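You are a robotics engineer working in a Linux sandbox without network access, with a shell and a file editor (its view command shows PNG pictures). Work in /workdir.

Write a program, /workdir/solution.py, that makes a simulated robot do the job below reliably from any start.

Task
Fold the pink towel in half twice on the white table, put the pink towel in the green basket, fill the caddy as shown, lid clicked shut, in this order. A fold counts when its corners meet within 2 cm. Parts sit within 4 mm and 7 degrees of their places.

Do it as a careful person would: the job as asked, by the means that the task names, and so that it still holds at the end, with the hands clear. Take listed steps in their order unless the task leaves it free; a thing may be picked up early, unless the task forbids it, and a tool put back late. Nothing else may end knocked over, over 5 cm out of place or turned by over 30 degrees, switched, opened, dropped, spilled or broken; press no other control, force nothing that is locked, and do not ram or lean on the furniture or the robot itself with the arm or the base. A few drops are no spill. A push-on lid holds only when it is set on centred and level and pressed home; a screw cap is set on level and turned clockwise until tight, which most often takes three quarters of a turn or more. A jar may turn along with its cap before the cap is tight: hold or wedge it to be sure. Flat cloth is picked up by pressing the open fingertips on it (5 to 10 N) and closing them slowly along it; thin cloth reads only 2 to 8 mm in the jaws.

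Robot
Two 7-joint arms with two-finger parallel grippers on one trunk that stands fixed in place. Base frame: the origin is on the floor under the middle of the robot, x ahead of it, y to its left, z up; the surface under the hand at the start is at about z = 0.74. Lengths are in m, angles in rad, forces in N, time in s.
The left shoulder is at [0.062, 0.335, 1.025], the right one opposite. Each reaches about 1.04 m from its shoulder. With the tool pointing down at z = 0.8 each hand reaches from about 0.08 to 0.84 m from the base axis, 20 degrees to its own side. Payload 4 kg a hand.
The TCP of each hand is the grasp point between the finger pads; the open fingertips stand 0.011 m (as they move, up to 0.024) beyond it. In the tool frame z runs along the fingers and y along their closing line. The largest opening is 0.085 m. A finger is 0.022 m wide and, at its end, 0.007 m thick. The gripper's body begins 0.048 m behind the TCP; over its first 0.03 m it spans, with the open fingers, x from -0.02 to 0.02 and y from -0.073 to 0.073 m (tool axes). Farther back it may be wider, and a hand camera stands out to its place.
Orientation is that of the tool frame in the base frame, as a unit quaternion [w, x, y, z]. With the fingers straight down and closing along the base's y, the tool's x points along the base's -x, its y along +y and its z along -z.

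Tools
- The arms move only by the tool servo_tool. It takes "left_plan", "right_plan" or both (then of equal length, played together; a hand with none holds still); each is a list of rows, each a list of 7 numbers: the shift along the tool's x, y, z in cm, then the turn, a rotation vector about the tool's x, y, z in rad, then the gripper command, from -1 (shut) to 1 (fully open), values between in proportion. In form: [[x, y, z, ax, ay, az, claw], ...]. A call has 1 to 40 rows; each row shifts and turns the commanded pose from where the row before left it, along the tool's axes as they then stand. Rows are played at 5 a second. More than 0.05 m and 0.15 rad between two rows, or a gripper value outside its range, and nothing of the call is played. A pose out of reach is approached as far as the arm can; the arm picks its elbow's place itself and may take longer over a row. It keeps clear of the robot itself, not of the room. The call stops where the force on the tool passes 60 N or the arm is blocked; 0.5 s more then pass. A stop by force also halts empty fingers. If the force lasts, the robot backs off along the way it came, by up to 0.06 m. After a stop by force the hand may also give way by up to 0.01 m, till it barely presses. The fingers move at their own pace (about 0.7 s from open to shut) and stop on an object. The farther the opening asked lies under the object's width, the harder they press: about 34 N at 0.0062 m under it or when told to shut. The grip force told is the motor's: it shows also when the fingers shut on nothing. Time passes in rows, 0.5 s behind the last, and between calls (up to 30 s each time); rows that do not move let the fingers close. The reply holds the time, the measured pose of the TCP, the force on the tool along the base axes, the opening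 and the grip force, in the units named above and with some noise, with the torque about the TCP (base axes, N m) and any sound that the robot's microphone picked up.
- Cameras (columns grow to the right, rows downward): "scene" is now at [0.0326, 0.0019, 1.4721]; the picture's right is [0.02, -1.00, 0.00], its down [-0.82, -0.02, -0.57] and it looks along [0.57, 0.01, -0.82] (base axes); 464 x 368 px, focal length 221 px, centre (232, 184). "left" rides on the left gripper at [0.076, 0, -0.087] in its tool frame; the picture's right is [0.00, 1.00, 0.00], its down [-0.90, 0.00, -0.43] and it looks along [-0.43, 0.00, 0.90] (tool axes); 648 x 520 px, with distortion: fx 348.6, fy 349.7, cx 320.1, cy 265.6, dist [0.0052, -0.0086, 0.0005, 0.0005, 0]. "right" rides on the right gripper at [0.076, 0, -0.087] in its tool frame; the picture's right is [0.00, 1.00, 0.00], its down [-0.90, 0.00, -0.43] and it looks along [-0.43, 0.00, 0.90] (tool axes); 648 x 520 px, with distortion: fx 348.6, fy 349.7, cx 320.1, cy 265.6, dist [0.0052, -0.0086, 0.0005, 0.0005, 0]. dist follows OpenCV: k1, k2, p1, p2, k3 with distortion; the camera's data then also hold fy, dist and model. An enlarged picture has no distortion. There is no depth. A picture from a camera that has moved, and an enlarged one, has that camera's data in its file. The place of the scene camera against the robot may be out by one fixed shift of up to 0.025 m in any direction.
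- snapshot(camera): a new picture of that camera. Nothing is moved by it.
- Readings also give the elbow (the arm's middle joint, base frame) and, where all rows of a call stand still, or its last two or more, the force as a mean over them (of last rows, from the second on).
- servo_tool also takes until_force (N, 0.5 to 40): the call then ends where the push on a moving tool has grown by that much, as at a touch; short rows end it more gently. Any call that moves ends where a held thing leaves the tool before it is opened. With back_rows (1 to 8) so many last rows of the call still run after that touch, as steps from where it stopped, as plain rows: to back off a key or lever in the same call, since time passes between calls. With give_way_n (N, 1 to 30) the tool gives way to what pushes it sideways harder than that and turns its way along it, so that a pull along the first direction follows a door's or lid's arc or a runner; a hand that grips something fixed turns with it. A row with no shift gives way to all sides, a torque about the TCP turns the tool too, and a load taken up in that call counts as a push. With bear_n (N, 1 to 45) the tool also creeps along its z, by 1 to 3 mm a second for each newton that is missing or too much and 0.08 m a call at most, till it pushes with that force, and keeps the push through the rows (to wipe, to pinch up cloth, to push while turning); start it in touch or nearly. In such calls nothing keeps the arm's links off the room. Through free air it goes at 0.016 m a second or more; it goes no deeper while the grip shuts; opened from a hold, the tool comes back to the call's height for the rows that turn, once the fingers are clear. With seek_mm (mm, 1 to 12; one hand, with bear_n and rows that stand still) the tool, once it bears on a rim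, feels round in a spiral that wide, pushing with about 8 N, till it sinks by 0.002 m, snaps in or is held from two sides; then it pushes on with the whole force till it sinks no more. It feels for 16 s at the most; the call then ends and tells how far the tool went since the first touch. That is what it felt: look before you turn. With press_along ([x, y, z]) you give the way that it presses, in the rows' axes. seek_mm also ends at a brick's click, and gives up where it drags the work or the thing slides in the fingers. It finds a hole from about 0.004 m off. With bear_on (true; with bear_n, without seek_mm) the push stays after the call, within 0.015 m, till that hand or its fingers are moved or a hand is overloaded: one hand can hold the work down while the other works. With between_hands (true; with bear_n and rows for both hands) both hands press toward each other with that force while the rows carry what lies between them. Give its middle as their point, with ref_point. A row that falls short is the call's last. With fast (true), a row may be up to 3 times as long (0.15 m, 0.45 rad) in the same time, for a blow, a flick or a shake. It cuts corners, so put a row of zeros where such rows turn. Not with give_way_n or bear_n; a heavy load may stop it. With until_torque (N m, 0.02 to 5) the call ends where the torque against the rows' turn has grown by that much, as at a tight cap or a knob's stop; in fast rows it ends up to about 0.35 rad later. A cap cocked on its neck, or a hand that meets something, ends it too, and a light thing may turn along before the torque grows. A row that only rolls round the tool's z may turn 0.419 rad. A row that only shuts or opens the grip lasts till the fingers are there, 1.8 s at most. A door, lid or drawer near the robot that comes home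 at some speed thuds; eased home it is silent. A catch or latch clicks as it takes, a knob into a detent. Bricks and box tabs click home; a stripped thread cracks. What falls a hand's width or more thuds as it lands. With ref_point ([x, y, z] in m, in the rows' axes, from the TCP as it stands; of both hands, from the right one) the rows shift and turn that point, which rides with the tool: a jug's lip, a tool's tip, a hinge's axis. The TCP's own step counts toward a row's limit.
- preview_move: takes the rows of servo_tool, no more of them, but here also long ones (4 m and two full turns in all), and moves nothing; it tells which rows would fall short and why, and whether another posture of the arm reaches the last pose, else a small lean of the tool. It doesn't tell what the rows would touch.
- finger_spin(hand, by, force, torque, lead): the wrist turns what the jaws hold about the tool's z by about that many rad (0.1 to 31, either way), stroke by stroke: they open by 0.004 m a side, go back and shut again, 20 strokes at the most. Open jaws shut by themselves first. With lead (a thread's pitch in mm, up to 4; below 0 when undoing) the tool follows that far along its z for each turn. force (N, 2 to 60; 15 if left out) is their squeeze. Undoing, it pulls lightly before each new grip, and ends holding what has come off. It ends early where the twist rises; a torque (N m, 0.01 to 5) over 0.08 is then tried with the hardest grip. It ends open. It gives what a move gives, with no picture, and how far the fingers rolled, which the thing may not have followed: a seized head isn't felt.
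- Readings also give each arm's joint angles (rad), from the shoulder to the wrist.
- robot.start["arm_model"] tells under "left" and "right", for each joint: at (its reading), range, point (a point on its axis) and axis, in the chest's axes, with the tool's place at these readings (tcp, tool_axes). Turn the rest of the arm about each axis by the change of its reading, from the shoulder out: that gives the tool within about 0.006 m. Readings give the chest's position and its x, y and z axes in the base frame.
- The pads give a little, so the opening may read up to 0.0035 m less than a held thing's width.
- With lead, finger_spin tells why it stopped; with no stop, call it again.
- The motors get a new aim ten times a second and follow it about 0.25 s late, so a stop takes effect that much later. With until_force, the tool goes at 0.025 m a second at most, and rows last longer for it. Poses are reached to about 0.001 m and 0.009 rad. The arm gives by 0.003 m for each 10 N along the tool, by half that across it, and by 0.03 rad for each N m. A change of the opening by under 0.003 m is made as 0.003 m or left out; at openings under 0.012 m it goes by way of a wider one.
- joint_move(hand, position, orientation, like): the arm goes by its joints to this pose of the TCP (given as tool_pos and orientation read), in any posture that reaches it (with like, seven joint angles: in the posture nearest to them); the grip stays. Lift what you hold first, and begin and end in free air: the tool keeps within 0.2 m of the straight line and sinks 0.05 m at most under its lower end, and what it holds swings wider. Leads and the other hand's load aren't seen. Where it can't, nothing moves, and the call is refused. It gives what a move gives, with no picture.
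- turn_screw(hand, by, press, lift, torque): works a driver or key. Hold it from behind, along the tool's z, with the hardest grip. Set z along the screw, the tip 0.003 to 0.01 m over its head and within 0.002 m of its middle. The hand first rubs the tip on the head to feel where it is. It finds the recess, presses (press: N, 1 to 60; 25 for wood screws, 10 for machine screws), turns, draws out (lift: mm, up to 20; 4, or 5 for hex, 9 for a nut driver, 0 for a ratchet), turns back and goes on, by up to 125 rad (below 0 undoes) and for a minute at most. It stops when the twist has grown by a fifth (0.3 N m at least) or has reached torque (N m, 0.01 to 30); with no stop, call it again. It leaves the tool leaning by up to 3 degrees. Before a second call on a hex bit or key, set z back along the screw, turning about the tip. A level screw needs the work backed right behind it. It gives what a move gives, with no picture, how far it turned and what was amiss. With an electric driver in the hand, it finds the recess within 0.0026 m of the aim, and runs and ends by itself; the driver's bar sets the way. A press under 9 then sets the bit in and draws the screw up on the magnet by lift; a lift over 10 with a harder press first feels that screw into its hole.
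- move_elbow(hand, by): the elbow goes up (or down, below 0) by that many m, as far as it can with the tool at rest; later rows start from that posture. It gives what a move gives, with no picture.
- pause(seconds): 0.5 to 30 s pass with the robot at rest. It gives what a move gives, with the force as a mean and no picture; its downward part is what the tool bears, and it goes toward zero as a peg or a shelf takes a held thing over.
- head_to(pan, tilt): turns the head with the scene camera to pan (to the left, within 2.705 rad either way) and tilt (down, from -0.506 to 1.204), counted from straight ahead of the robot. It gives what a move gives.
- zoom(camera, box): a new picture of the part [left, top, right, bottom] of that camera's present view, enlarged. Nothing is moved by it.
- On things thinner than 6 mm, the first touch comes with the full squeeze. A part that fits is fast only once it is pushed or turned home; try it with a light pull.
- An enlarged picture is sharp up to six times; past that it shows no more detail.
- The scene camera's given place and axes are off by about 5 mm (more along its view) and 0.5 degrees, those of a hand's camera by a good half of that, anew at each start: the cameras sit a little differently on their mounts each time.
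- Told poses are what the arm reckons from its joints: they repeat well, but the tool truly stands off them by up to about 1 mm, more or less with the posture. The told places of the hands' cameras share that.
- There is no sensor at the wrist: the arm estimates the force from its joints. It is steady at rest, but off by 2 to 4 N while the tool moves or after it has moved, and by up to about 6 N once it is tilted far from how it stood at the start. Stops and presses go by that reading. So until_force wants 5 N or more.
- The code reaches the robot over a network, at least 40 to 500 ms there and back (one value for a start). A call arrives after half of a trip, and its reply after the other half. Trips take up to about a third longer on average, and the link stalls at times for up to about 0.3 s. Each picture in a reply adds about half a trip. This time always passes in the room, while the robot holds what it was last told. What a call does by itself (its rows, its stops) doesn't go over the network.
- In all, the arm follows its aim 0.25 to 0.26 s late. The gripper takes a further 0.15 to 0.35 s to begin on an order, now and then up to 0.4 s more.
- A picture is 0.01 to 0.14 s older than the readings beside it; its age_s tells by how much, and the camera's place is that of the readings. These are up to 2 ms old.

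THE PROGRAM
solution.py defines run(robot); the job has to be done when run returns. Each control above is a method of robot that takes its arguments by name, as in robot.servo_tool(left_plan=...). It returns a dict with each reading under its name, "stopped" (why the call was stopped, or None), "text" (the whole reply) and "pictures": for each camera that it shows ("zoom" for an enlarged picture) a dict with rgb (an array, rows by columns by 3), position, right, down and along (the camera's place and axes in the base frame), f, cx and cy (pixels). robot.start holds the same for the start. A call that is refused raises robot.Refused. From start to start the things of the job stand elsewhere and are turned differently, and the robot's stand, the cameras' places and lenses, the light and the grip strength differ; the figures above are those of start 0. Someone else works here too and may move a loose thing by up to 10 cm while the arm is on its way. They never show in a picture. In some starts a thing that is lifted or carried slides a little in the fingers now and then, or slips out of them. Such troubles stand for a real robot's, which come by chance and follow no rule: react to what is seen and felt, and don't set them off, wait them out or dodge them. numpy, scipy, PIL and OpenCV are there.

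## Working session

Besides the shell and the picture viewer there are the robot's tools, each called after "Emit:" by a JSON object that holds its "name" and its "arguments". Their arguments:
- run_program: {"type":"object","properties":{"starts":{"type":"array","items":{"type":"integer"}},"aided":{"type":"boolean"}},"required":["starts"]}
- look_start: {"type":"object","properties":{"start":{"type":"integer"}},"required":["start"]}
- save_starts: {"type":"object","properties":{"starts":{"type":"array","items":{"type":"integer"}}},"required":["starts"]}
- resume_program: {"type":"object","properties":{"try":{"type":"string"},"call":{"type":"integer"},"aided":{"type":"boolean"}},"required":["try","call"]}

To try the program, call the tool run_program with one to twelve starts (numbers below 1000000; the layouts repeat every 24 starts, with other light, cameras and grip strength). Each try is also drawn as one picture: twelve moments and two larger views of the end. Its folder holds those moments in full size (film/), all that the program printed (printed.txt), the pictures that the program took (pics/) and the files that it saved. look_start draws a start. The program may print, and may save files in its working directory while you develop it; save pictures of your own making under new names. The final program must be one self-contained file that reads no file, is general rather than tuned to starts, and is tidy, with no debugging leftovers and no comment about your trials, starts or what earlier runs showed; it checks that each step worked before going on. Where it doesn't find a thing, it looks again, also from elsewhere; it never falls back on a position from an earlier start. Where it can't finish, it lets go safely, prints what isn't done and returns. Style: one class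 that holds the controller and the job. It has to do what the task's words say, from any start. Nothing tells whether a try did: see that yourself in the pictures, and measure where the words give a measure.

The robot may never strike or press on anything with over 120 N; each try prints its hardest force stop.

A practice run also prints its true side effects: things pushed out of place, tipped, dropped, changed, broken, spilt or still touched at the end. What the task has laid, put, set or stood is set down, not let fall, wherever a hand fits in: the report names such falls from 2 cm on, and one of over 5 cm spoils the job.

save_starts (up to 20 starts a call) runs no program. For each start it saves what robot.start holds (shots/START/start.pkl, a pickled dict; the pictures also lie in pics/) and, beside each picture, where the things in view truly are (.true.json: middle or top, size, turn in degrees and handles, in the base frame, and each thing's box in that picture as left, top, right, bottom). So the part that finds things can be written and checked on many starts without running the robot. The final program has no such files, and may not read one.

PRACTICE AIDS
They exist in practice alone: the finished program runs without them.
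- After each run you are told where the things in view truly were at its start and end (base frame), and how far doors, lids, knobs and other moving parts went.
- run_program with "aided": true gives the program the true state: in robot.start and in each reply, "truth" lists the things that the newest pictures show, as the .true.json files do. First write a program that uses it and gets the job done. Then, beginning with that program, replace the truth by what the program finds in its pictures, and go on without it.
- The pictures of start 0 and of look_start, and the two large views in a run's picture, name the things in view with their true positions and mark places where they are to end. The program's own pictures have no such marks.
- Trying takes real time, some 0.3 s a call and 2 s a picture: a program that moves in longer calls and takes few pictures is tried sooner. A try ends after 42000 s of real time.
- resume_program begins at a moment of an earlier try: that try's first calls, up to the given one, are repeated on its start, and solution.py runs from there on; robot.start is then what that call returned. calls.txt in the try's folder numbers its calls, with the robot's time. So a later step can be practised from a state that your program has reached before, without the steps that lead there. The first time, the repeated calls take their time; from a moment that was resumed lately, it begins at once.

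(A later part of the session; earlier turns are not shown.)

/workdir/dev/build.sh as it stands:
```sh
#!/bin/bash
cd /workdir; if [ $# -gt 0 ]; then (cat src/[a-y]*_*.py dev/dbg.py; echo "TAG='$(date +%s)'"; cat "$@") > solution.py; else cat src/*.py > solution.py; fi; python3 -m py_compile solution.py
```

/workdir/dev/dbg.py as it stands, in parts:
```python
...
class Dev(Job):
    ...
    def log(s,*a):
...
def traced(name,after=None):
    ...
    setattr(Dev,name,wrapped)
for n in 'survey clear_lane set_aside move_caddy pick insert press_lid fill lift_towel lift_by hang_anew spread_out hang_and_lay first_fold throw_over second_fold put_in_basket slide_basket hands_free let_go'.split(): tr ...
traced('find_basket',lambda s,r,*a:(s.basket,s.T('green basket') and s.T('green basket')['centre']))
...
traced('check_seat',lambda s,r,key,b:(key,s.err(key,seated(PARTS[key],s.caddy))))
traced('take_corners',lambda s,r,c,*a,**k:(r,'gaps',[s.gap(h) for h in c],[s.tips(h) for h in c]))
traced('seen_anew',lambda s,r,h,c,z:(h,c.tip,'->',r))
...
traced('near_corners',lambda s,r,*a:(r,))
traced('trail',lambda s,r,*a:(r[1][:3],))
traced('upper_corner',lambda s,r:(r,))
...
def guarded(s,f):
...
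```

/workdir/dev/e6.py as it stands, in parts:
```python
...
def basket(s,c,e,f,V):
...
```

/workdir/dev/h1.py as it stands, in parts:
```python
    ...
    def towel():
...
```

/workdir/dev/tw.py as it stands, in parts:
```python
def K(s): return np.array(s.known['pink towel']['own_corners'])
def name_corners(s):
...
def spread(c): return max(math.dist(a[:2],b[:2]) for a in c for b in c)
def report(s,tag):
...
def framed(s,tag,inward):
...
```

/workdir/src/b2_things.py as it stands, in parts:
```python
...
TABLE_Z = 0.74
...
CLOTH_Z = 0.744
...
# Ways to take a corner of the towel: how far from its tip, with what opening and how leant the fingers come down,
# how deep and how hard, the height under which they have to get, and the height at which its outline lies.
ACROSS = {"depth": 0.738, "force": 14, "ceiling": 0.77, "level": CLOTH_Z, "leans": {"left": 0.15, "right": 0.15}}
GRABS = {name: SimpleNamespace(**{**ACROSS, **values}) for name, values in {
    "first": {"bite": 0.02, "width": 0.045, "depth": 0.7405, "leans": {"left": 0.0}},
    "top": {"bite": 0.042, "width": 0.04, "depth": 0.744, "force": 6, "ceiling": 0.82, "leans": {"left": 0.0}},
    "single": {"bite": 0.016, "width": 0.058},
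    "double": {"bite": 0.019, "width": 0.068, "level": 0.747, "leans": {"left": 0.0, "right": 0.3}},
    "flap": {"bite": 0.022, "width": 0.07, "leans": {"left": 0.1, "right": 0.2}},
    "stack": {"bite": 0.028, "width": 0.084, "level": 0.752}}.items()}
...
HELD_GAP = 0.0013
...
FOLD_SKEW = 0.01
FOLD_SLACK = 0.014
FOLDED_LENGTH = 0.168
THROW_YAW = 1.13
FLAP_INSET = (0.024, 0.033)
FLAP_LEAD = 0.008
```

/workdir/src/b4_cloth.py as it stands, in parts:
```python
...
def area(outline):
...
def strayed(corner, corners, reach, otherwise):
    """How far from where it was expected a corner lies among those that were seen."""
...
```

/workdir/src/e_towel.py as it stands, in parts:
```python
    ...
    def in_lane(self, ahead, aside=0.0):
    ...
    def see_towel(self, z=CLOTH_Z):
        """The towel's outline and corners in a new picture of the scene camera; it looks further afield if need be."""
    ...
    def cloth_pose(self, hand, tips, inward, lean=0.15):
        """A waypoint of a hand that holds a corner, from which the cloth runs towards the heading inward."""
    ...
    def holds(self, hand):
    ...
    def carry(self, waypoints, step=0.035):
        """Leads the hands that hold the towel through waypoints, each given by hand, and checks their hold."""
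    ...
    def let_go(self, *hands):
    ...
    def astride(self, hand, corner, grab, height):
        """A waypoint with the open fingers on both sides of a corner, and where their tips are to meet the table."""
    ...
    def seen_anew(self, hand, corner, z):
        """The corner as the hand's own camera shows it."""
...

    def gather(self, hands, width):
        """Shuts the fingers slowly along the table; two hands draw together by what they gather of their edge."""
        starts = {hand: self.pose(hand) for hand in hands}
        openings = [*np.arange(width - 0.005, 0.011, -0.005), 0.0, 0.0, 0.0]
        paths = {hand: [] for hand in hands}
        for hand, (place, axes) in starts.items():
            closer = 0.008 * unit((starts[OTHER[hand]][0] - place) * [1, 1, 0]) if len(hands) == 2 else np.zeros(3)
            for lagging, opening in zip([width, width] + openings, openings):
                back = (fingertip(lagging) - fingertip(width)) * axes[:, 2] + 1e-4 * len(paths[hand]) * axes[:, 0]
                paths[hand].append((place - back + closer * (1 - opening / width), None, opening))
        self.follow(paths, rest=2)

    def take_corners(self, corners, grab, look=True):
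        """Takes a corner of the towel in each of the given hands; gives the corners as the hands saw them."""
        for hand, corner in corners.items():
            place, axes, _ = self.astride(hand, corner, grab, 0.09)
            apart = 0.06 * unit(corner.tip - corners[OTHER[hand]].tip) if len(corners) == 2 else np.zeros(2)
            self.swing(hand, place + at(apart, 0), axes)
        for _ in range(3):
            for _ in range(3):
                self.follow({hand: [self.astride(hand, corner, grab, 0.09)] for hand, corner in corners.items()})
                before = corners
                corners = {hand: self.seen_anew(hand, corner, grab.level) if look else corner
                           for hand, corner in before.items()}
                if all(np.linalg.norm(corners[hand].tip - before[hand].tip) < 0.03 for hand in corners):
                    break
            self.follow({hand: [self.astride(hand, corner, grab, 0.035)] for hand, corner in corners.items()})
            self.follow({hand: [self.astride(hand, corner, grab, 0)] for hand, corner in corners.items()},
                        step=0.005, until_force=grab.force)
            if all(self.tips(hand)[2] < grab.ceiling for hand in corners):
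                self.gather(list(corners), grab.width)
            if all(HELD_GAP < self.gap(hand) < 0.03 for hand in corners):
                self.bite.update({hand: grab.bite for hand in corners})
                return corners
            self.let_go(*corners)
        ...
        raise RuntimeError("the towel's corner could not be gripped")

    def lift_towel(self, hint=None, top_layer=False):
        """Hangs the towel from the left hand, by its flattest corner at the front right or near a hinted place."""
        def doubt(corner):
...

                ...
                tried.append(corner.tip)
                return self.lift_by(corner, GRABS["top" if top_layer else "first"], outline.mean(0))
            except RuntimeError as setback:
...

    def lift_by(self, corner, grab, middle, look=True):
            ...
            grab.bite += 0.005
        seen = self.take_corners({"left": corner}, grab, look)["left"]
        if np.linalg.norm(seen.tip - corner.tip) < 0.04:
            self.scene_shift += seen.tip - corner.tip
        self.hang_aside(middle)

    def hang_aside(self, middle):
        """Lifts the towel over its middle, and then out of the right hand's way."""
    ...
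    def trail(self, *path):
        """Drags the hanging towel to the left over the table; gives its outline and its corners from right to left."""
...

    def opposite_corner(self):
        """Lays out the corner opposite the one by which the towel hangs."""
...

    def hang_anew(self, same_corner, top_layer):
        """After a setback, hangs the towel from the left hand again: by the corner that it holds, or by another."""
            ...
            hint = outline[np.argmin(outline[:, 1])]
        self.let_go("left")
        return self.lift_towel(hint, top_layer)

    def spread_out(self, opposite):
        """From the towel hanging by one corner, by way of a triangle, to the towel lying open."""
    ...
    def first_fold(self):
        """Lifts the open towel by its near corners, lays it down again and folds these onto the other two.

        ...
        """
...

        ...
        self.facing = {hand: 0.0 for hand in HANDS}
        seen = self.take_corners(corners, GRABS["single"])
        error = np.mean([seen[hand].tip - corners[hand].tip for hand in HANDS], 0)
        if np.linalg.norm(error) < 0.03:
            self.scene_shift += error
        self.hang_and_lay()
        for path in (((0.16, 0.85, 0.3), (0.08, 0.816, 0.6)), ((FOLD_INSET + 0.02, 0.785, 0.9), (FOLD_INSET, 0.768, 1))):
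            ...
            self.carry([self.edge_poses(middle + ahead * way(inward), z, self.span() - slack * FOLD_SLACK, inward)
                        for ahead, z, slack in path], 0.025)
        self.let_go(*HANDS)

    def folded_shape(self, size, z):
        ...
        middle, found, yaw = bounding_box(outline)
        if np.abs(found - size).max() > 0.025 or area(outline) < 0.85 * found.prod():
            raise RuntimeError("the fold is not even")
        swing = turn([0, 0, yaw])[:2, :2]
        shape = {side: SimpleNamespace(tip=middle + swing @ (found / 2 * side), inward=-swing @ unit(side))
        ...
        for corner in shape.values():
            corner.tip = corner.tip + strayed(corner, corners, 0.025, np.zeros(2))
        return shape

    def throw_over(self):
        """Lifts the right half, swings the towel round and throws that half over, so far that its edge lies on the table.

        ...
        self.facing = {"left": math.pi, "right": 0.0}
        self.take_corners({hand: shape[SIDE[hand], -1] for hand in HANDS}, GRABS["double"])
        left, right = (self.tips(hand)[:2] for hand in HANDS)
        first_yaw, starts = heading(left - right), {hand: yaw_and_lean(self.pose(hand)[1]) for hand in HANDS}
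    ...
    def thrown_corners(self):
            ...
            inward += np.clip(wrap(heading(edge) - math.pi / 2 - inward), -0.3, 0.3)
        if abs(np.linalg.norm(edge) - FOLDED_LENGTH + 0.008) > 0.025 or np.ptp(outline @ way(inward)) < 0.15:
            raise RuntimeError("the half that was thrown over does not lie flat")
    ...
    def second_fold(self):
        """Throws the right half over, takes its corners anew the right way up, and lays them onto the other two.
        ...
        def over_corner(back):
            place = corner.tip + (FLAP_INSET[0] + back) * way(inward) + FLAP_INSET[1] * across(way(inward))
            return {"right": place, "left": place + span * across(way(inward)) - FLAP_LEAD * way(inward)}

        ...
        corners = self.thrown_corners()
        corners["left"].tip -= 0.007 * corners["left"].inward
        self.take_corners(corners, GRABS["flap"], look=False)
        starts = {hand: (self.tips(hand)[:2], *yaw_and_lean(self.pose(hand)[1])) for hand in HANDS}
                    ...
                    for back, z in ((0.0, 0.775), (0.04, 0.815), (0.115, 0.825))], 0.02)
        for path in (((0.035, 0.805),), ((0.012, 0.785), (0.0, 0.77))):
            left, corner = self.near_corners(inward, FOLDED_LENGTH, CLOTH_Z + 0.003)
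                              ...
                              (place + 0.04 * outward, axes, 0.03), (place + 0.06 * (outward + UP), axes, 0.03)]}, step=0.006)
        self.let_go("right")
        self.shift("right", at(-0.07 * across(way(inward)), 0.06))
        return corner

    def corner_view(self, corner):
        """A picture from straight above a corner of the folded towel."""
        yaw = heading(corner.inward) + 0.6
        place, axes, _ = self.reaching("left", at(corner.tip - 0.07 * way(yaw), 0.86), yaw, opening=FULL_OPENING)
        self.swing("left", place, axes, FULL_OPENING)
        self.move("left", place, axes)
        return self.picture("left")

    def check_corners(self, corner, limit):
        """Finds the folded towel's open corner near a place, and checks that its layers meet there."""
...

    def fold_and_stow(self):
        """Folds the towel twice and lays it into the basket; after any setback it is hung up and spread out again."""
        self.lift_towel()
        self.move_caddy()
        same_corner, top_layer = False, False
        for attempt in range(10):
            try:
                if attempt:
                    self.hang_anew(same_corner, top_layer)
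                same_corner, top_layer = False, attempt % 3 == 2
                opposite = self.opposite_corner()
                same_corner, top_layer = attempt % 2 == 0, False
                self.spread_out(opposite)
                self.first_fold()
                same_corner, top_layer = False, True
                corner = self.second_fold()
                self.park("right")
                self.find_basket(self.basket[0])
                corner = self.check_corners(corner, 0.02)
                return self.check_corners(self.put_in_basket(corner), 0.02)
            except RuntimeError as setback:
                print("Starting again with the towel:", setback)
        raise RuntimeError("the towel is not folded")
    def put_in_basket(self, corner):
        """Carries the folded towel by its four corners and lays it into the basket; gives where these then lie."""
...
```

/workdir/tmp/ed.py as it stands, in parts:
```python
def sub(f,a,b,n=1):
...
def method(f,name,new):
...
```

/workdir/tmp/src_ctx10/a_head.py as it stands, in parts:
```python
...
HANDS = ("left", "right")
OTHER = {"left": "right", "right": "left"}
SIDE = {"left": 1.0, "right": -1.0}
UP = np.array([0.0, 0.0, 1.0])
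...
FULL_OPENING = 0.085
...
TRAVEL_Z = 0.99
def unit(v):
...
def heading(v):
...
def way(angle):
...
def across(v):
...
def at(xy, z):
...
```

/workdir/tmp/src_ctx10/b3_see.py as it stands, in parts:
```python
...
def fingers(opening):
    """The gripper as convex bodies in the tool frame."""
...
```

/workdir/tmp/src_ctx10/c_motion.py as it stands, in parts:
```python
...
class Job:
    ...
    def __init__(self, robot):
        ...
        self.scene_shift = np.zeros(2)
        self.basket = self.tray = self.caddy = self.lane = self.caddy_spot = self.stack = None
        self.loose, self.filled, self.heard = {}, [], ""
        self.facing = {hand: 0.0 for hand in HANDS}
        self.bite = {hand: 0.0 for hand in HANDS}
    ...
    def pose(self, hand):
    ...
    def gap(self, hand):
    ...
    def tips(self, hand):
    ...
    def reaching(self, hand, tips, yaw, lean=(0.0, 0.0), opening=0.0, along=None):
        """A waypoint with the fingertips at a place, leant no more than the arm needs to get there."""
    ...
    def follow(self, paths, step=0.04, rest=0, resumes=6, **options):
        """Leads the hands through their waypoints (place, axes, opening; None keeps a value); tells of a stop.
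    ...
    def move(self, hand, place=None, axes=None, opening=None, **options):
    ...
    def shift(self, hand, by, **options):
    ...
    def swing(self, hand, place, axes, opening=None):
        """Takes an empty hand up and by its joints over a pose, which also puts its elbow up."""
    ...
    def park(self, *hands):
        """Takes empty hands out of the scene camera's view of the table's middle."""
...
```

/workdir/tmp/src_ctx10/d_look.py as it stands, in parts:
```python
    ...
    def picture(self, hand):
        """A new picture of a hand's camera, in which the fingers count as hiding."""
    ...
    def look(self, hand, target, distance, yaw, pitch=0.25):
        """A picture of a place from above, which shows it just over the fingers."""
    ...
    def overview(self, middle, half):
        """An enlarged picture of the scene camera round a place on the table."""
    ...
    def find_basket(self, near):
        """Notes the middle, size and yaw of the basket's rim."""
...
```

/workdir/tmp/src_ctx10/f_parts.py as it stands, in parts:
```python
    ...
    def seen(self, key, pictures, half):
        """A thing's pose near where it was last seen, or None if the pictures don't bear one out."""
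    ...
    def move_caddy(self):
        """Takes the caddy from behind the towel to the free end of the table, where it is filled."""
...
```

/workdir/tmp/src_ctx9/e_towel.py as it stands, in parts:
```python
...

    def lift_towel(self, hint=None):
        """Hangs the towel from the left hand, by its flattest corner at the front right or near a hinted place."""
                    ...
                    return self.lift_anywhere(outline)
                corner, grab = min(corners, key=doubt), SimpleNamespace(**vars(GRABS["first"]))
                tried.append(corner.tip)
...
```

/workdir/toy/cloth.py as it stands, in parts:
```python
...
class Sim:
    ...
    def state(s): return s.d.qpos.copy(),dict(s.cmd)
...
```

View /workdir/tmp/m.png

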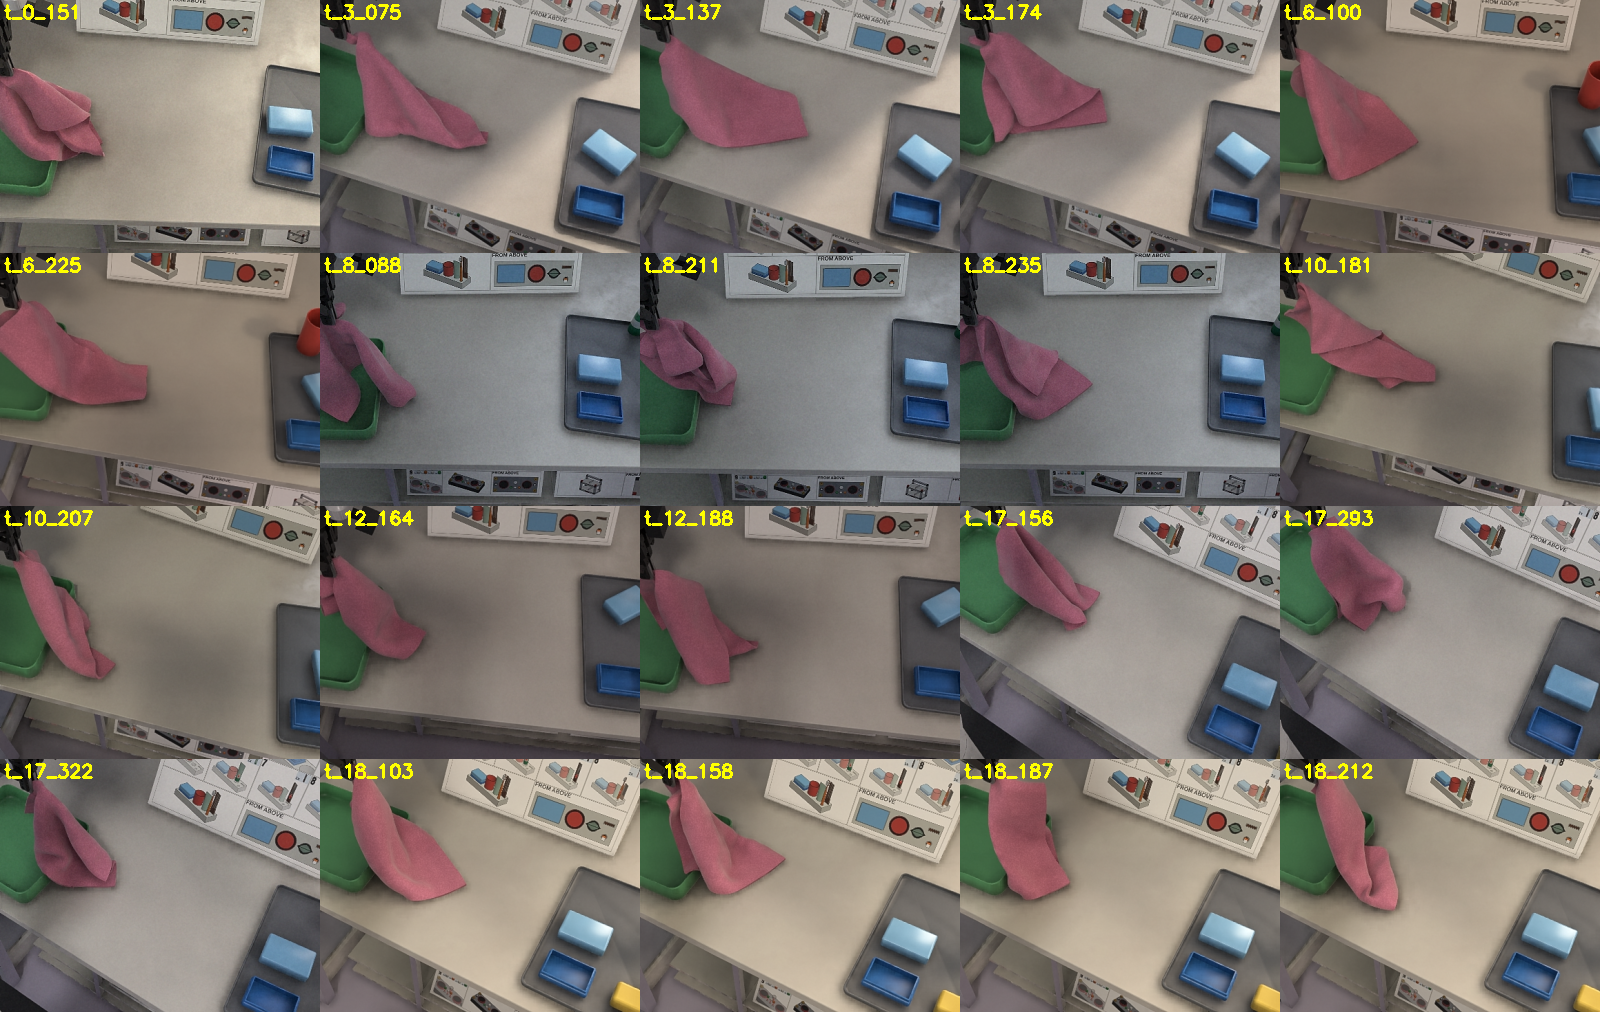

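```bash
cd /workdir && awk '/^\[(8[0-9]|9[0-9]) /' runs/046_start17/log.txt | grep -v TOWEL | cut -c1-200 | head -14; echo; awk '/^\[(5[0-9]|6[0-6]) /' runs/046_start18/log.txt | grep -v TOWEL | cut -c1-180 | head -8; echo; awk '/^\[(23[0-3]) /' runs/046_start12/log.txt | grep -v TOWEL | cut -c1-200 | head -4;  awk '/^\[(11[2-9]|12[0-9]|13[0-2]) /' runs/046_start10/log.txt | grep -E 'seen_anew|near_c|TOWEL' | cut -c1-175 | tail -8
```

```text
[81 200s r876]    > servo_tool right hand out of reach, approached as far as the arm can: row 13 (row 13: the arm would meet the other arm; s
[82 202s r888]    > servo_tool right hand out of reach, approached as far as the arm can: row 1 (row 1: the arm would meet the other arm; sho
[83 202s r890]    seen_anew right [0.4004 0.3771] -> <tip=[0.4016 0.3731] inward=[0.9907 -0.1357] angle=1.646 flaw=0.0002127>
[84 203s r898]    > servo_tool right hand out of reach, approached as far as the arm can: row 1 (row 1: the arm would meet the other arm; sho
[85 204s r905]    > servo_tool right hand out of reach, approached as far as the arm can: row 1 (row 1: the arm would meet the other arm; sho
[85 204s r905]    let_go right
[88 208s r931]    > servo_tool right hand out of reach, approached as far as the arm can: row 2 (row 2: the arm would meet the other arm; sho
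[89 208s r933]    seen_anew right [0.4016 0.3731] -> <tip=[0.4015 0.3721] inward=[0.9933 -0.1156] angle=1.636 flaw=0.0001898>
[90 209s r943]    > servo_tool right hand out of reach, approached as far as the arm can: row 1 (row 1: the arm would meet the other arm; sho
[91 210s r950]    > servo_tool right hand out of reach, approached as far as the arm can: row 1 (row 1: the arm would meet the other arm; sho
[91 210s r950]    let_go right
[94 214s r978]    > servo_tool right hand out of reach, approached as far as the arm can: row 2 (row 2: the arm would meet the other arm; sho
[95 214s r979]    seen_anew right [0.4015 0.3721] -> <tip=[0.4013 0.3722] inward=[0.9934 -0.1144] angle=1.644 flaw=0.0002046>
[96 215s r988]    > servo_tool right hand out of reach, approached as far as the arm can: row 1 (row 1: the arm would meet the other arm; sho

[50 110s r252]     seen_anew left [0.508 0.1608] -> <tip=[0.5003 0.1695] inward=[0.0017 1] angle=1.574 flaw=0.001985>
[52 113s r274]     > servo_tool stopped in row 4 (left hand): the force on the tool changed by as much as was asked; the commanded pose now li
[52 113s r274]     let_go left
[56 117s r295]     seen_anew left [0.5003 0.1695] -> <tip=[0.4984 0.1704] inward=[0.13 0.9915] angle=1.822 flaw=0.001612>
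[58 121s r320]     > servo_tool stopped in row 4 (left hand): the force on the tool changed by as much as was asked; the commanded pose now li
[58 121s r320]     let_go left
[62 125s r347]     seen_anew left [0.4984 0.1704] -> <tip=[0.4984 0.1706] inward=[0.1393 0.9902] angle=1.862 flaw=0.001587>
[64 128s r365]     > servo_tool stopped in row 5 (left hand): the force on the tool changed by as much as was asked; the commanded pose now li

[230 583s r3491]    gather (0.004) ([0.4522 0.1252 0.7423])
[230 583s r3491]   take_corners {right:<tip=[0.4306 0.1266] inward=[0.9845 -0.1756] angle=1.719 flaw=0.0002049>} gaps (0.004) ([0.4522 0.1252 0.7423])
[230 583s r3491]   hang_and_lay
[231 590s r3572]    carry (0.0028 0.004) ([0.5823 0.0766 0.8403] [0.5815 -0.0892 0.8386])
[120 269s r1326]     TOWEL [0.393 -0.028 0.743] [0.403 0.231 0.747] [0.625 0.205 0.751] [0.642 -0.04 0.765] open 0.85 top 0.765 SPREAD 0.3613
[120 269s r1326]    seen_anew right [0.3929 -0.0238] -> <tip=[0.3922 -0.0288] inward=[0.7157 0.6984] angle=1.546 flaw=0.0002548>
[125 285s r1503]     TOWEL [0.623 -0.026 0.838] [0.622 0.216 0.855] [0.418 0.2 0.743] [0.446 -0.055 0.743] open 0.71 top 0.855 SPREAD 0.3231
[125 285s r1504]    near_corners (<tip=[0.4011 0.2032] inward=[0.7411 -0.6714] angle=1.536 flaw=0.0002628> <tip=[0.4297 -0.0631] inward=[0.6143 0.7891] angle=1.599 flaw=0.0003
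[126 285s r1507]    TOWEL [0.622 -0.026 0.837] [0.622 0.216 0.855] [0.418 0.2 0.743] [0.446 -0.055 0.743] open 0.71 top 0.855 SPREAD 0.3231
[126 285s r1507]   near_corners (<tip=[0.4011 0.2028] inward=[0.7442 -0.668] angle=1.548 flaw=0.000242> <tip=[0.4297 -0.0629] inward=[0.6189 0.7855] angle=1.614 flaw=0.0003164
[128 287s r1546]    TOWEL [0.497 -0.038 0.817] [0.471 0.203 0.836] [0.418 0.2 0.743] [0.446 -0.055 0.743] open 0.51 top 0.836 SPREAD 0.2592
[128 287s r1546]   near_corners (<tip=[0.401 0.203] inward=[0.7509 -0.6604] angle=1.575 flaw=0.0004691> <tip=[0.4301 -0.0637] inward=[0.5982 0.8013] angle=1.579 flaw=0.000376>
```

```bash
cd /workdir && cat dev/h10.py; grep -n "scene_shift" src/*.py | cut -c1-140; awk '/def clear_lane/,/def move_caddy/' src/f_parts.py | head -50
```

```text
def run(robot):
    s=Dev(robot); s.log('layout',s.layout); G=globals()
    n=[0,0]; again=s.hang_anew; second=s.second_fold; first=s.first_fold; check=s.check_corners
    def zoomed(tip):
        p=s.last; u,v=project(p,[at(tip,0.755)])[0]; u=np.clip(u+20,130,518); v=np.clip(v+25,104,416)
        s.call('zoom',camera='left',box=[float(x) for x in (u-130,v-104,u+130,v+104)])
    view=s.corner_view
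    def view2(c):
        s.last=view(c); return s.last
    def limited(*a):
        if s.state['time']>LIMIT: raise SystemError('enough')
        return again(*a)
    def first2():
        k=s.layout+n[1]+SEED; G['FOLD_SKEW'],G['FOLD_SLACK']=VAR1[k%len(VAR1)]; G['BEND_WIDTHS']=np.array(VAR2[(k//2+n[1])%len(VAR2)])
        s.log('## skew',FOLD_SKEW,'slack',FOLD_SLACK,'W',BEND_WIDTHS); first(); n[1]+=1
    def second2():
        s.park(*HANDS); s.overview(s.lane.middle-[0.04,0],0.17); name_corners(s); report(s,'fold1'); s.log('ids',[int(i) for i in s.ids])
        t=K(s)[s.ids][0][:2]; s.corner_view(SimpleNamespace(tip=t)); n[0]=0
        return second()
    def check2(c,limit):
        c=check(c,limit); zoomed(c.tip); k=report(s,('fold2','basket')[n[0]]); n[0]+=1
        if n[0]==2 or spread(k)>0.04: raise RuntimeError('next sample')
        return c
    s.hang_anew=limited; s.second_fold=second2; s.first_fold=first2; s.check_corners=check2; s.corner_view=view2
    guarded(s,s.work)
LIMIT=700; SEED=0
VAR1=[(0.010,0.004),(0.005,0.014),(0.005,0.004),(0.010,0.014)]
VAR2=[(0.135,0.132),(0.130,0.127)]
src/c_motion.py:28:        self.scene_shift = np.zeros(2)
src/d_look.py:25:        target = at(middle - self.scene_shift, TABLE_Z)
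src/d_look.py:31:        return {**picture, "position": picture["position"] + at(self.scene_shift, 0)}
src/e_towel.py:130:            self.scene_shift += seen.tip - corner.tip
src/e_towel.py:256:            self.scene_shift += error
    def clear_lane(self):
        """Makes room for the towel: parts that stand in the lane go aside, and the basket back by a little."""
        for key in ("mug", "tube"):
            if key in self.loose and self.loose[key][0][1] > self.lane.middle[1] - 0.27:
                self.set_aside(key)
        self.park("right")
        lack = TOWEL[1] + sum(LANE_MARGINS) + 0.035 - (self.lane.left - self.lane.right)
        return self.slide_basket(min(lack, 0.095)) if lack > 0.005 else 0.0

    def slide_basket(self, by):
        """Pushes the basket to the left or the right, with both fingers against its inner wall; gives how far it went."""
        middle, size, yaw = self.basket
        side = across(way(yaw)) * np.sign(by)
        wall = middle + side * (size[1] / 2 - 0.018)
        start, end = (self.reaching("left", at(place, RIM_Z - 0.012), yaw - math.pi / 2, 0.35 * side * (by > 0),
                                    FULL_OPENING)
                      for place in (wall - 0.012 * side, wall + [0, by]))
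        self.swing("left", *start)
        self.move("left", start[0] + 0.04 * UP, start[1])
        if self.move("left", *start, step=0.005, until_force=8) is None:
            self.move("left", *end, step=0.005, until_force=15)
        self.shift("left", at(-0.006 * side, 0.06), step=0.02)
        self.find_basket(middle + [0, by])
        self.mark_lane()
        return self.basket[0][1] - middle[1]

    def move_caddy(self):
```

```bash
cd /workdir && python3 - <<'E'
exec(open('tmp/ed.py').read())
p='src/e_towel.py'
method(p,'let_go','''    def let_go(self, *hands, width=0.05):
        """Opens the hands slowly, one after the other, and lifts them off the cloth."""
        for hand in hands:
            place = self.pose(hand)[0]
            self.follow({hand: [(place + 2e-4 * (1 + row) * UP, None, max(opening, self.gap(hand)))
                                for row, opening in enumerate(np.arange(0.012, width + 0.001, 0.005))]}, rest=1)
        self.follow({hand: [(self.pose(hand)[0] + 0.06 * UP, None, None)] for hand in hands}, step=0.025)
''')
method(p,'take_corners','''    def come_over(self, corners, grab):
        """Brings the hands over their corners from their own sides, so that the arms keep clear of each other."""
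        for hand, corner in corners.items():
            place, axes, _ = self.astride(hand, corner, grab, 0.09)
            apart = 0.06 * unit(corner.tip - corners[OTHER[hand]].tip) if len(corners) == 2 else np.zeros(2)
            if hand == "right" and self.holds("left"):
                apart[1] -= np.clip(corner.tip[1] - self.lane.right - 0.1, 0, 0.15)
            self.swing(hand, place + at(apart, 0), axes)
            if apart[1] < -0.07:
                self.move(hand, place + at(apart, 0.03), axes)

    def note_scene_error(self, error):
        """Corrects the scene camera's place by what most looks with a hand's camera say."""
        if np.linalg.norm(error) < 0.04:
            self.scene_errors.append(self.scene_shift + error)

    def take_corners(self, corners, grab, look=True):
        """Takes a corner of the towel in each of the given hands, with as many layers as the grab is meant for."""
        self.come_over(corners, grab)
        grab = SimpleNamespace(**vars(grab))
        for attempt in range(3):
            for glance in range(3):
                self.follow({hand: [self.astride(hand, corner, grab, 0.09)] for hand, corner in corners.items()})
                before = corners
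                corners = {hand: self.seen_anew(hand, corner, grab.level) if look else corner
                           for hand, corner in before.items()}
                errors = [corners[hand].tip - before[hand].tip for hand in corners]
                if look and attempt == glance == 0:
                    self.scene_errors += [self.scene_shift + error for error in errors if np.linalg.norm(error) < 0.04]
                    self.scene_shift = np.median(self.scene_errors or [self.scene_shift], axis=0)
                if np.linalg.norm(errors, axis=1).max() < 0.03:
                    break
            self.follow({hand: [self.astride(hand, corner, grab, 0.035)] for hand, corner in corners.items()})
            self.follow({hand: [self.astride(hand, corner, grab, 0)] for hand, corner in corners.items()},
                        step=0.005, until_force=grab.force)
            if all(self.tips(hand)[2] < grab.ceiling for hand in corners):
                self.gather(list(corners), grab)
            gaps = [self.gap(hand) for hand in corners]
            least, most = grab.gaps if attempt < 2 else (HELD_GAP, 0.03)
            if least < min(gaps) and max(gaps) < most:
                self.bite.update({hand: grab.bite for hand in corners})
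                return
            self.let_go(*corners, width=grab.width)
            if most < max(gaps) < 0.03:
                grab.ease += 0.003
            else:
                grab.ease, grab.bite, grab.width = grab.ease / 3, grab.bite + 0.004, min(grab.width + 0.008, 0.084)
        raise RuntimeError("the towel's corner could not be gripped")
''')
t=open(p).read(); a=t.index('    def note_scene_error'); b=t.index('    def take_corners'); open(p,'w').write(t[:a]+t[b:])
sub(p,'''    def gather(self, hands, width):
        """Shuts the fingers slowly along the table; two hands draw together by what they gather of their edge."""
        starts = {hand: self.pose(hand) for hand in hands}
''','''    def gather(self, hands, grab):
        """Shuts the fingers slowly along the table; two hands draw together by what they gather of their edge."""
        starts, width = {hand: self.pose(hand) for hand in hands}, grab.width
''')
sub(p,'(place - back + closer * (1 - opening / width), None, opening)','(place - back + grab.ease * UP + closer * (1 - opening / width), None, opening)')
sub(p,'''        seen = self.take_corners({"left": corner}, grab, look)["left"]
        if np.linalg.norm(seen.tip - corner.tip) < 0.04:
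            self.scene_shift += seen.tip - corner.tip
''','''        self.take_corners({"left": corner}, grab, look)
''')
sub(p,'''        seen = self.take_corners(corners, GRABS["single"])
        error = np.mean([seen[hand].tip - corners[hand].tip for hand in HANDS], 0)
        if np.linalg.norm(error) < 0.03:
            self.scene_shift += error
''','''        self.take_corners(corners, GRABS["single"])
''')
sub(p,'''                        for ahead, z, slack in path], 0.025)
        self.let_go(*HANDS)''','''                        for ahead, z, slack in path], 0.025)
        self.let_go("right", "left")''')
sub(p,'''    def lift_towel(self, hint=None, top_layer=False):''','''    def lift_towel(self, hint=None):''')
sub(p,'GRABS["top" if top_layer else "first"]','GRABS["first"]')
method(p,'trail','''    def trail(self, length):
        """Drags the towel, which hangs down that far, to the left over the table; gives its outline and its corners."""
        self.park("right")
        self.carry([{"left": self.cloth_pose("left", at(self.in_lane(0.12, aside * length - 0.11), TABLE_Z + up * length),
                                             -math.pi / 2, 0.0)}
                    for aside, up in ((0, 1.09), (0, 1), (0.27, 0.89), (0.89, 0.47))], 0.04)
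        return self.see_towel()
''')
method(p,'opposite_corner','''    def opposite_corner(self, other_end):
        """Lays out the corner opposite the one by which the towel hangs; while it hangs by none, takes its other end."""
        for _ in range(5):
            outline, corners = self.trail(HANGING_LENGTH)
            corners = sorted((corner for corner in corners if corner.angle < 2.0 and corner.tip[1] < self.lane.middle[1] + 0.1),
                             key=lambda corner: corner.tip[1])
            lengths = [math.dist(at(corner.tip, CLOTH_Z), self.tips("left")) + self.bite["left"] for corner in corners]
            if lengths and lengths[0] > max([0.36] + [length + 0.03 for length in lengths[1:]]) and not other_end:
                return corners[0]
            end, other_end = outline[np.argmin(outline[:, 1])], False
            if end[1] > self.lane.middle[1] + 0.04:
                length = math.dist(at(end, CLOTH_Z), self.tips("left")) + 0.03
                self.hang_aside(self.in_lane(0.12, 0.1))
                outline = self.trail(length)[0]
                end = outline[np.argmin(outline[:, 1])]
            self.carry([{"left": self.cloth_pose("left", at(self.tips("left")[:2] + [0, 0.03], 0.795), -math.pi / 2, 0.0)}])
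            self.let_go("left")
            self.lift_towel(end)
        raise RuntimeError("the towel's opposite corner does not lie free")
''')
method(p,'hang_anew','''    def hang_anew(self):
        """After a setback, hangs the towel from the left hand again; a folded one by its top layer's corner."""
        if self.holds("right") or self.tips("right")[2] < TRAVEL_Z:
            self.follow({"right": [(None, None, max(0.04, self.gap("right")))]}, rest=2)
            self.shift("right", [-0.01, -0.05, 0.06], step=0.025)
        self.park("right")
        corner, self.stack = self.stack, None
        if self.holds("left"):
            self.hang_aside(self.in_lane(0.12))
        elif corner is not None:
            self.lift_by(corner, GRABS["top"], corner.tip + 0.1 * corner.inward, look=False)
        else:
            self.lift_towel()
''')
method(p,'fold_and_stow','''    def fold_and_stow(self):
        """Folds the towel twice and lays it into the basket; after any setback it is hung up and spread out again."""
        self.lift_towel()
        self.move_caddy()
        unopened = 0
        for attempt in range(10):
            try:
                if attempt:
                    self.hang_anew()
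                unopened += 1
                self.spread_out(self.opposite_corner(other_end=unopened % 3 == 0))
                unopened = 0
                self.first_fold()
                corner = self.second_fold()
                self.park("right")
                self.find_basket(self.basket[0])
                corner = self.check_corners(corner, 0.02)
                return self.check_corners(self.put_in_basket(corner), 0.02)
            except RuntimeError as setback:
                print("Starting again with the towel:", setback)
        raise RuntimeError("the towel is not folded")
''')
sub(p,'''        if np.abs(found - size).max() > 0.025 or area(outline) < 0.85 * found.prod():
            raise RuntimeError("the fold is not even")
        swing''','''        swing''')
sub(p,'''            corner.tip = corner.tip + strayed(corner, corners, 0.025, np.zeros(2))
        return shape''','''            corner.tip = corner.tip + strayed(corner, corners, 0.025, np.zeros(2))
        self.stack = shape[-1, 1]
        if np.abs(found - size).max() > 0.03 or area(outline) < 0.83 * found.prod():
            raise RuntimeError("the fold is not even")
        return shape''')
sub(p,'''        self.take_corners({hand: shape[SIDE[hand], -1] for hand in HANDS}, GRABS["double"])
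        left''','''        self.stack = None
        self.take_corners({hand: shape[SIDE[hand], -1] for hand in HANDS}, GRABS["double"])
        left''')
sub(p,'''        if abs(np.linalg.norm(edge) - FOLDED_LENGTH''','''        self.stack = corners["right"]
        if abs(np.linalg.norm(edge) - FOLDED_LENGTH''')
sub(p,'''        corners["left"].tip -= 0.007 * corners["left"].inward
''','''        corners["left"].tip, self.stack = corners["left"].tip - 0.007 * corners["left"].inward, None
''')
sub(p,'''            place = corner.tip + (FLAP_INSET[0] + back) * way(inward) + FLAP_INSET[1] * across(way(inward))
''','''            place = corner.tip + self.bite["right"] * corner.inward + (FLAP_INSET[0] + back) * way(inward)
            place = place + FLAP_INSET[1] * across(way(inward))
''')
sub(p,'''(0.012, 0.785), (0.0, 0.77))''','''(0.012, 0.788), (0.0, 0.774))''')
sub(p,'''        self.let_go("right")
        self.shift("right", at(-0.07''','''        self.let_go("right", width=0.067)
        self.shift("right", at(-0.07''')
method(p,'corner_view','''    def corner_view(self, corner):
        """A picture from straight above a corner of the folded towel."""
        place, axes, _ = self.reaching("left", at(corner.tip + [0.015, 0.075], 0.86), -math.pi / 2, opening=FULL_OPENING)
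        self.swing("left", place, axes, FULL_OPENING)
        self.move("left", place, axes)
        return self.picture("left")
''')
sub(p,'''        self.let_go("left")
        return SimpleNamespace(tip=end''','''        self.let_go("left", width=0.062)
        return SimpleNamespace(tip=end''')
sub('src/c_motion.py','self.scene_shift = np.zeros(2)','self.scene_shift, self.scene_errors = np.zeros(2), []')
p='src/b2_things.py'
sub(p,'''# how deep and how hard, the height under which they have to get, and the height at which its outline lies.
ACROSS = {"depth": 0.738, "force": 14, "ceiling": 0.77, "level": CLOTH_Z, "leans": {"left": 0.15, "right": 0.15}}''',
'''# how deep and how hard, the height under which they have to get, how far they then ease off, the height at which its
# outline lies, and the range of the gap between the shut fingers.
ACROSS = {"depth": 0.738, "force": 14, "ceiling": 0.77, "ease": 0.0, "level": CLOTH_Z, "gaps": (0.0013, 0.03),
          "leans": {"left": 0.15, "right": 0.15}}''')
sub(p,'''"top": {"bite": 0.042, "width": 0.04, "depth": 0.744, "force": 6, "ceiling": 0.82, "leans": {"left": 0.0}},''',
'''"top": {"bite": 0.04, "width": 0.036, "depth": 0.744, "force": 6, "ceiling": 0.82, "ease": 0.002,
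            "gaps": (0.0013, 0.0062), "leans": {"left": 0.0}},''')
sub(p,'''"double": {"bite": 0.019, "width": 0.068, "level": 0.747,''','''"double": {"bite": 0.021, "width": 0.07, "level": 0.747, "gaps": (0.0052, 0.03),''')
sub(p,'''"flap": {"bite": 0.022, "width": 0.07,''','''"flap": {"bite": 0.022, "width": 0.07, "gaps": (0.0052, 0.03),''')
sub(p,'FLAP_INSET = (0.024, 0.033)','FLAP_INSET = (0.009, 0.015)\nHANGING_LENGTH = 0.405')
p='dev/dbg.py'
sub(p,"traced('take_corners',lambda s,r,c,*a,**k:(r,'gaps',[s.gap(h) for h in c],[s.tips(h) for h in c]))","traced('take_corners',lambda s,r,c,*a,**k:('gaps',[s.gap(h) for h in c],'bite',[s.bite[h] for h in c],'shift',s.scene_shift))")
sub(p,"traced('trail',lambda s,r,*a:(r[1][:3],))","traced('trail',lambda s,r,l:(l,'true',np.sort(np.linalg.norm(np.array(s.known['pink towel']['own_corners'])-s.tips('left'),axis=1)).round(3)))")
sub(p,"lift_towel lift_by","lift_towel opposite_corner lift_by")
E
cat > dev/h10.py <<'E'
def run(robot):
    s=Dev(robot); s.log('layout',s.layout); G=globals()
    n=[0,0]; again=s.hang_anew; second=s.second_fold; first=s.first_fold; check=s.check_corners; opp=s.lift_towel
    def timed(f):
        def g(*a,**k):
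            if s.state['time']>LIMIT: raise SystemError('enough')
            return f(*a,**k)
        return g
    def first2():
        k=s.layout+n[1]+SEED; G['FOLD_SKEW'],G['FOLD_SLACK']=VAR1[k%len(VAR1)]
        s.log('## skew',FOLD_SKEW,'slack',FOLD_SLACK); first(); n[1]+=1
    def second2():
        s.park(*HANDS); s.overview(s.lane.middle-[0.04,0],0.17); name_corners(s); report(s,'fold1'); s.log('ids',[int(i) for i in s.ids]); n[0]=0
        return second()
    def check2(c,limit):
        s.park('left'); s.overview(c.tip+0.04*c.inward,0.12); framed(s,('fold2','basket')[n[0]],heading(c.inward)-math.pi/4)
        c=check(c,limit); s.look('left',at(c.tip+0.02*c.inward,0.755),0.2,-1.4,-0.35); n[0]+=1
        if n[0]==2 or spread(K(s))>0.035: raise RuntimeError('next sample')
        return c
    s.hang_anew=timed(again); s.lift_towel=timed(opp); s.second_fold=second2; s.first_fold=first2; s.check_corners=check2
    guarded(s,s.work)
LIMIT=640; SEED=0
VAR1=[(0.010,0.014),(0.010,0.022)]
E
dev/build.sh dev/tw.py dev/h10.py && python3 tmp/names.py
```

```text
undefined set()
unknown attrs set()
unused {'RUN', 'TAG', 'stow', 'state9', 'finish', 'on_plane'} {'snap'}
```

```bash
cd /workdir && ls && wc -l src/* dev/*.py solution.py && python3 tmp/names.py && cat dev/h10.py
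```

```text
__pycache__
dev
pics
runs
shots
solution.py
src
start0
tmp
toy
    75 src/a_head.py
    38 src/b1_view.py
   122 src/b2_things.py
   300 src/b3_see.py
    98 src/b4_cloth.py
   182 src/c_motion.py
    92 src/d_look.py
   440 src/e_towel.py
   322 src/f_parts.py
    35 src/g_whole.py
     2 src/z_run.py
    49 dev/cl.py
    28 dev/cl2.py
    87 dev/dbg.py
    32 dev/e1.py
    30 dev/e2.py
    33 dev/e3.py
    63 dev/e4.py
    31 dev/e5.py
    83 dev/e6.py
    27 dev/e7.py
    12 dev/e8.py
    25 dev/e9.py
    76 dev/f1.py
    32 dev/f2.py
    51 dev/flip.py
    24 dev/g1.py
    39 dev/g2.py
    19 dev/h1.py
    23 dev/h10.py
    19 dev/h2.py
    39 dev/h3.py
     8 dev/h4.py
    35 dev/h5.py
    14 dev/h6.py
    36 dev/h7.py
    42 dev/h8.py
     6 dev/h9.py
    52 dev/lib.py
    50 dev/ov.py
    29 dev/rel.py
    26 dev/tw.py
     1 dev/var.py
  1841 solution.py
  4668 total
undefined set()
unknown attrs set()
unused {'state9', 'TAG', 'RUN', 'on_plane', 'stow', 'finish'} {'snap'}
def run(robot):
    s=Dev(robot); s.log('layout',s.layout); G=globals()
    n=[0,0]; again=s.hang_anew; second=s.second_fold; first=s.first_fold; check=s.check_corners; opp=s.lift_towel
    def timed(f):
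        def g(*a,**k):
            if s.state['time']>LIMIT: raise SystemError('enough')
            return f(*a,**k)
        return g
    def first2():
        k=s.layout+n[1]+SEED; G['FOLD_SKEW'],G['FOLD_SLACK']=VAR1[k%len(VAR1)]
        s.log('## skew',FOLD_SKEW,'slack',FOLD_SLACK); first(); n[1]+=1
    def second2():
        s.park(*HANDS); s.overview(s.lane.middle-[0.04,0],0.17); name_corners(s); report(s,'fold1'); s.log('ids',[int(i) for i in s.ids]); n[0]=0
        return second()
    def check2(c,limit):
        s.park('left'); s.overview(c.tip+0.04*c.inward,0.12); framed(s,('fold2','basket')[n[0]],heading(c.inward)-math.pi/4)
        c=check(c,limit); s.look('left',at(c.tip+0.02*c.inward,0.755),0.2,-1.4,-0.35); n[0]+=1
        if n[0]==2 or spread(K(s))>0.035: raise RuntimeError('next sample')
        return c
    s.hang_anew=timed(again); s.lift_towel=timed(opp); s.second_fold=second2; s.first_fold=first2; s.check_corners=check2
    guarded(s,s.work)
LIMIT=640; SEED=0
VAR1=[(0.010,0.014),(0.010,0.022)]
```

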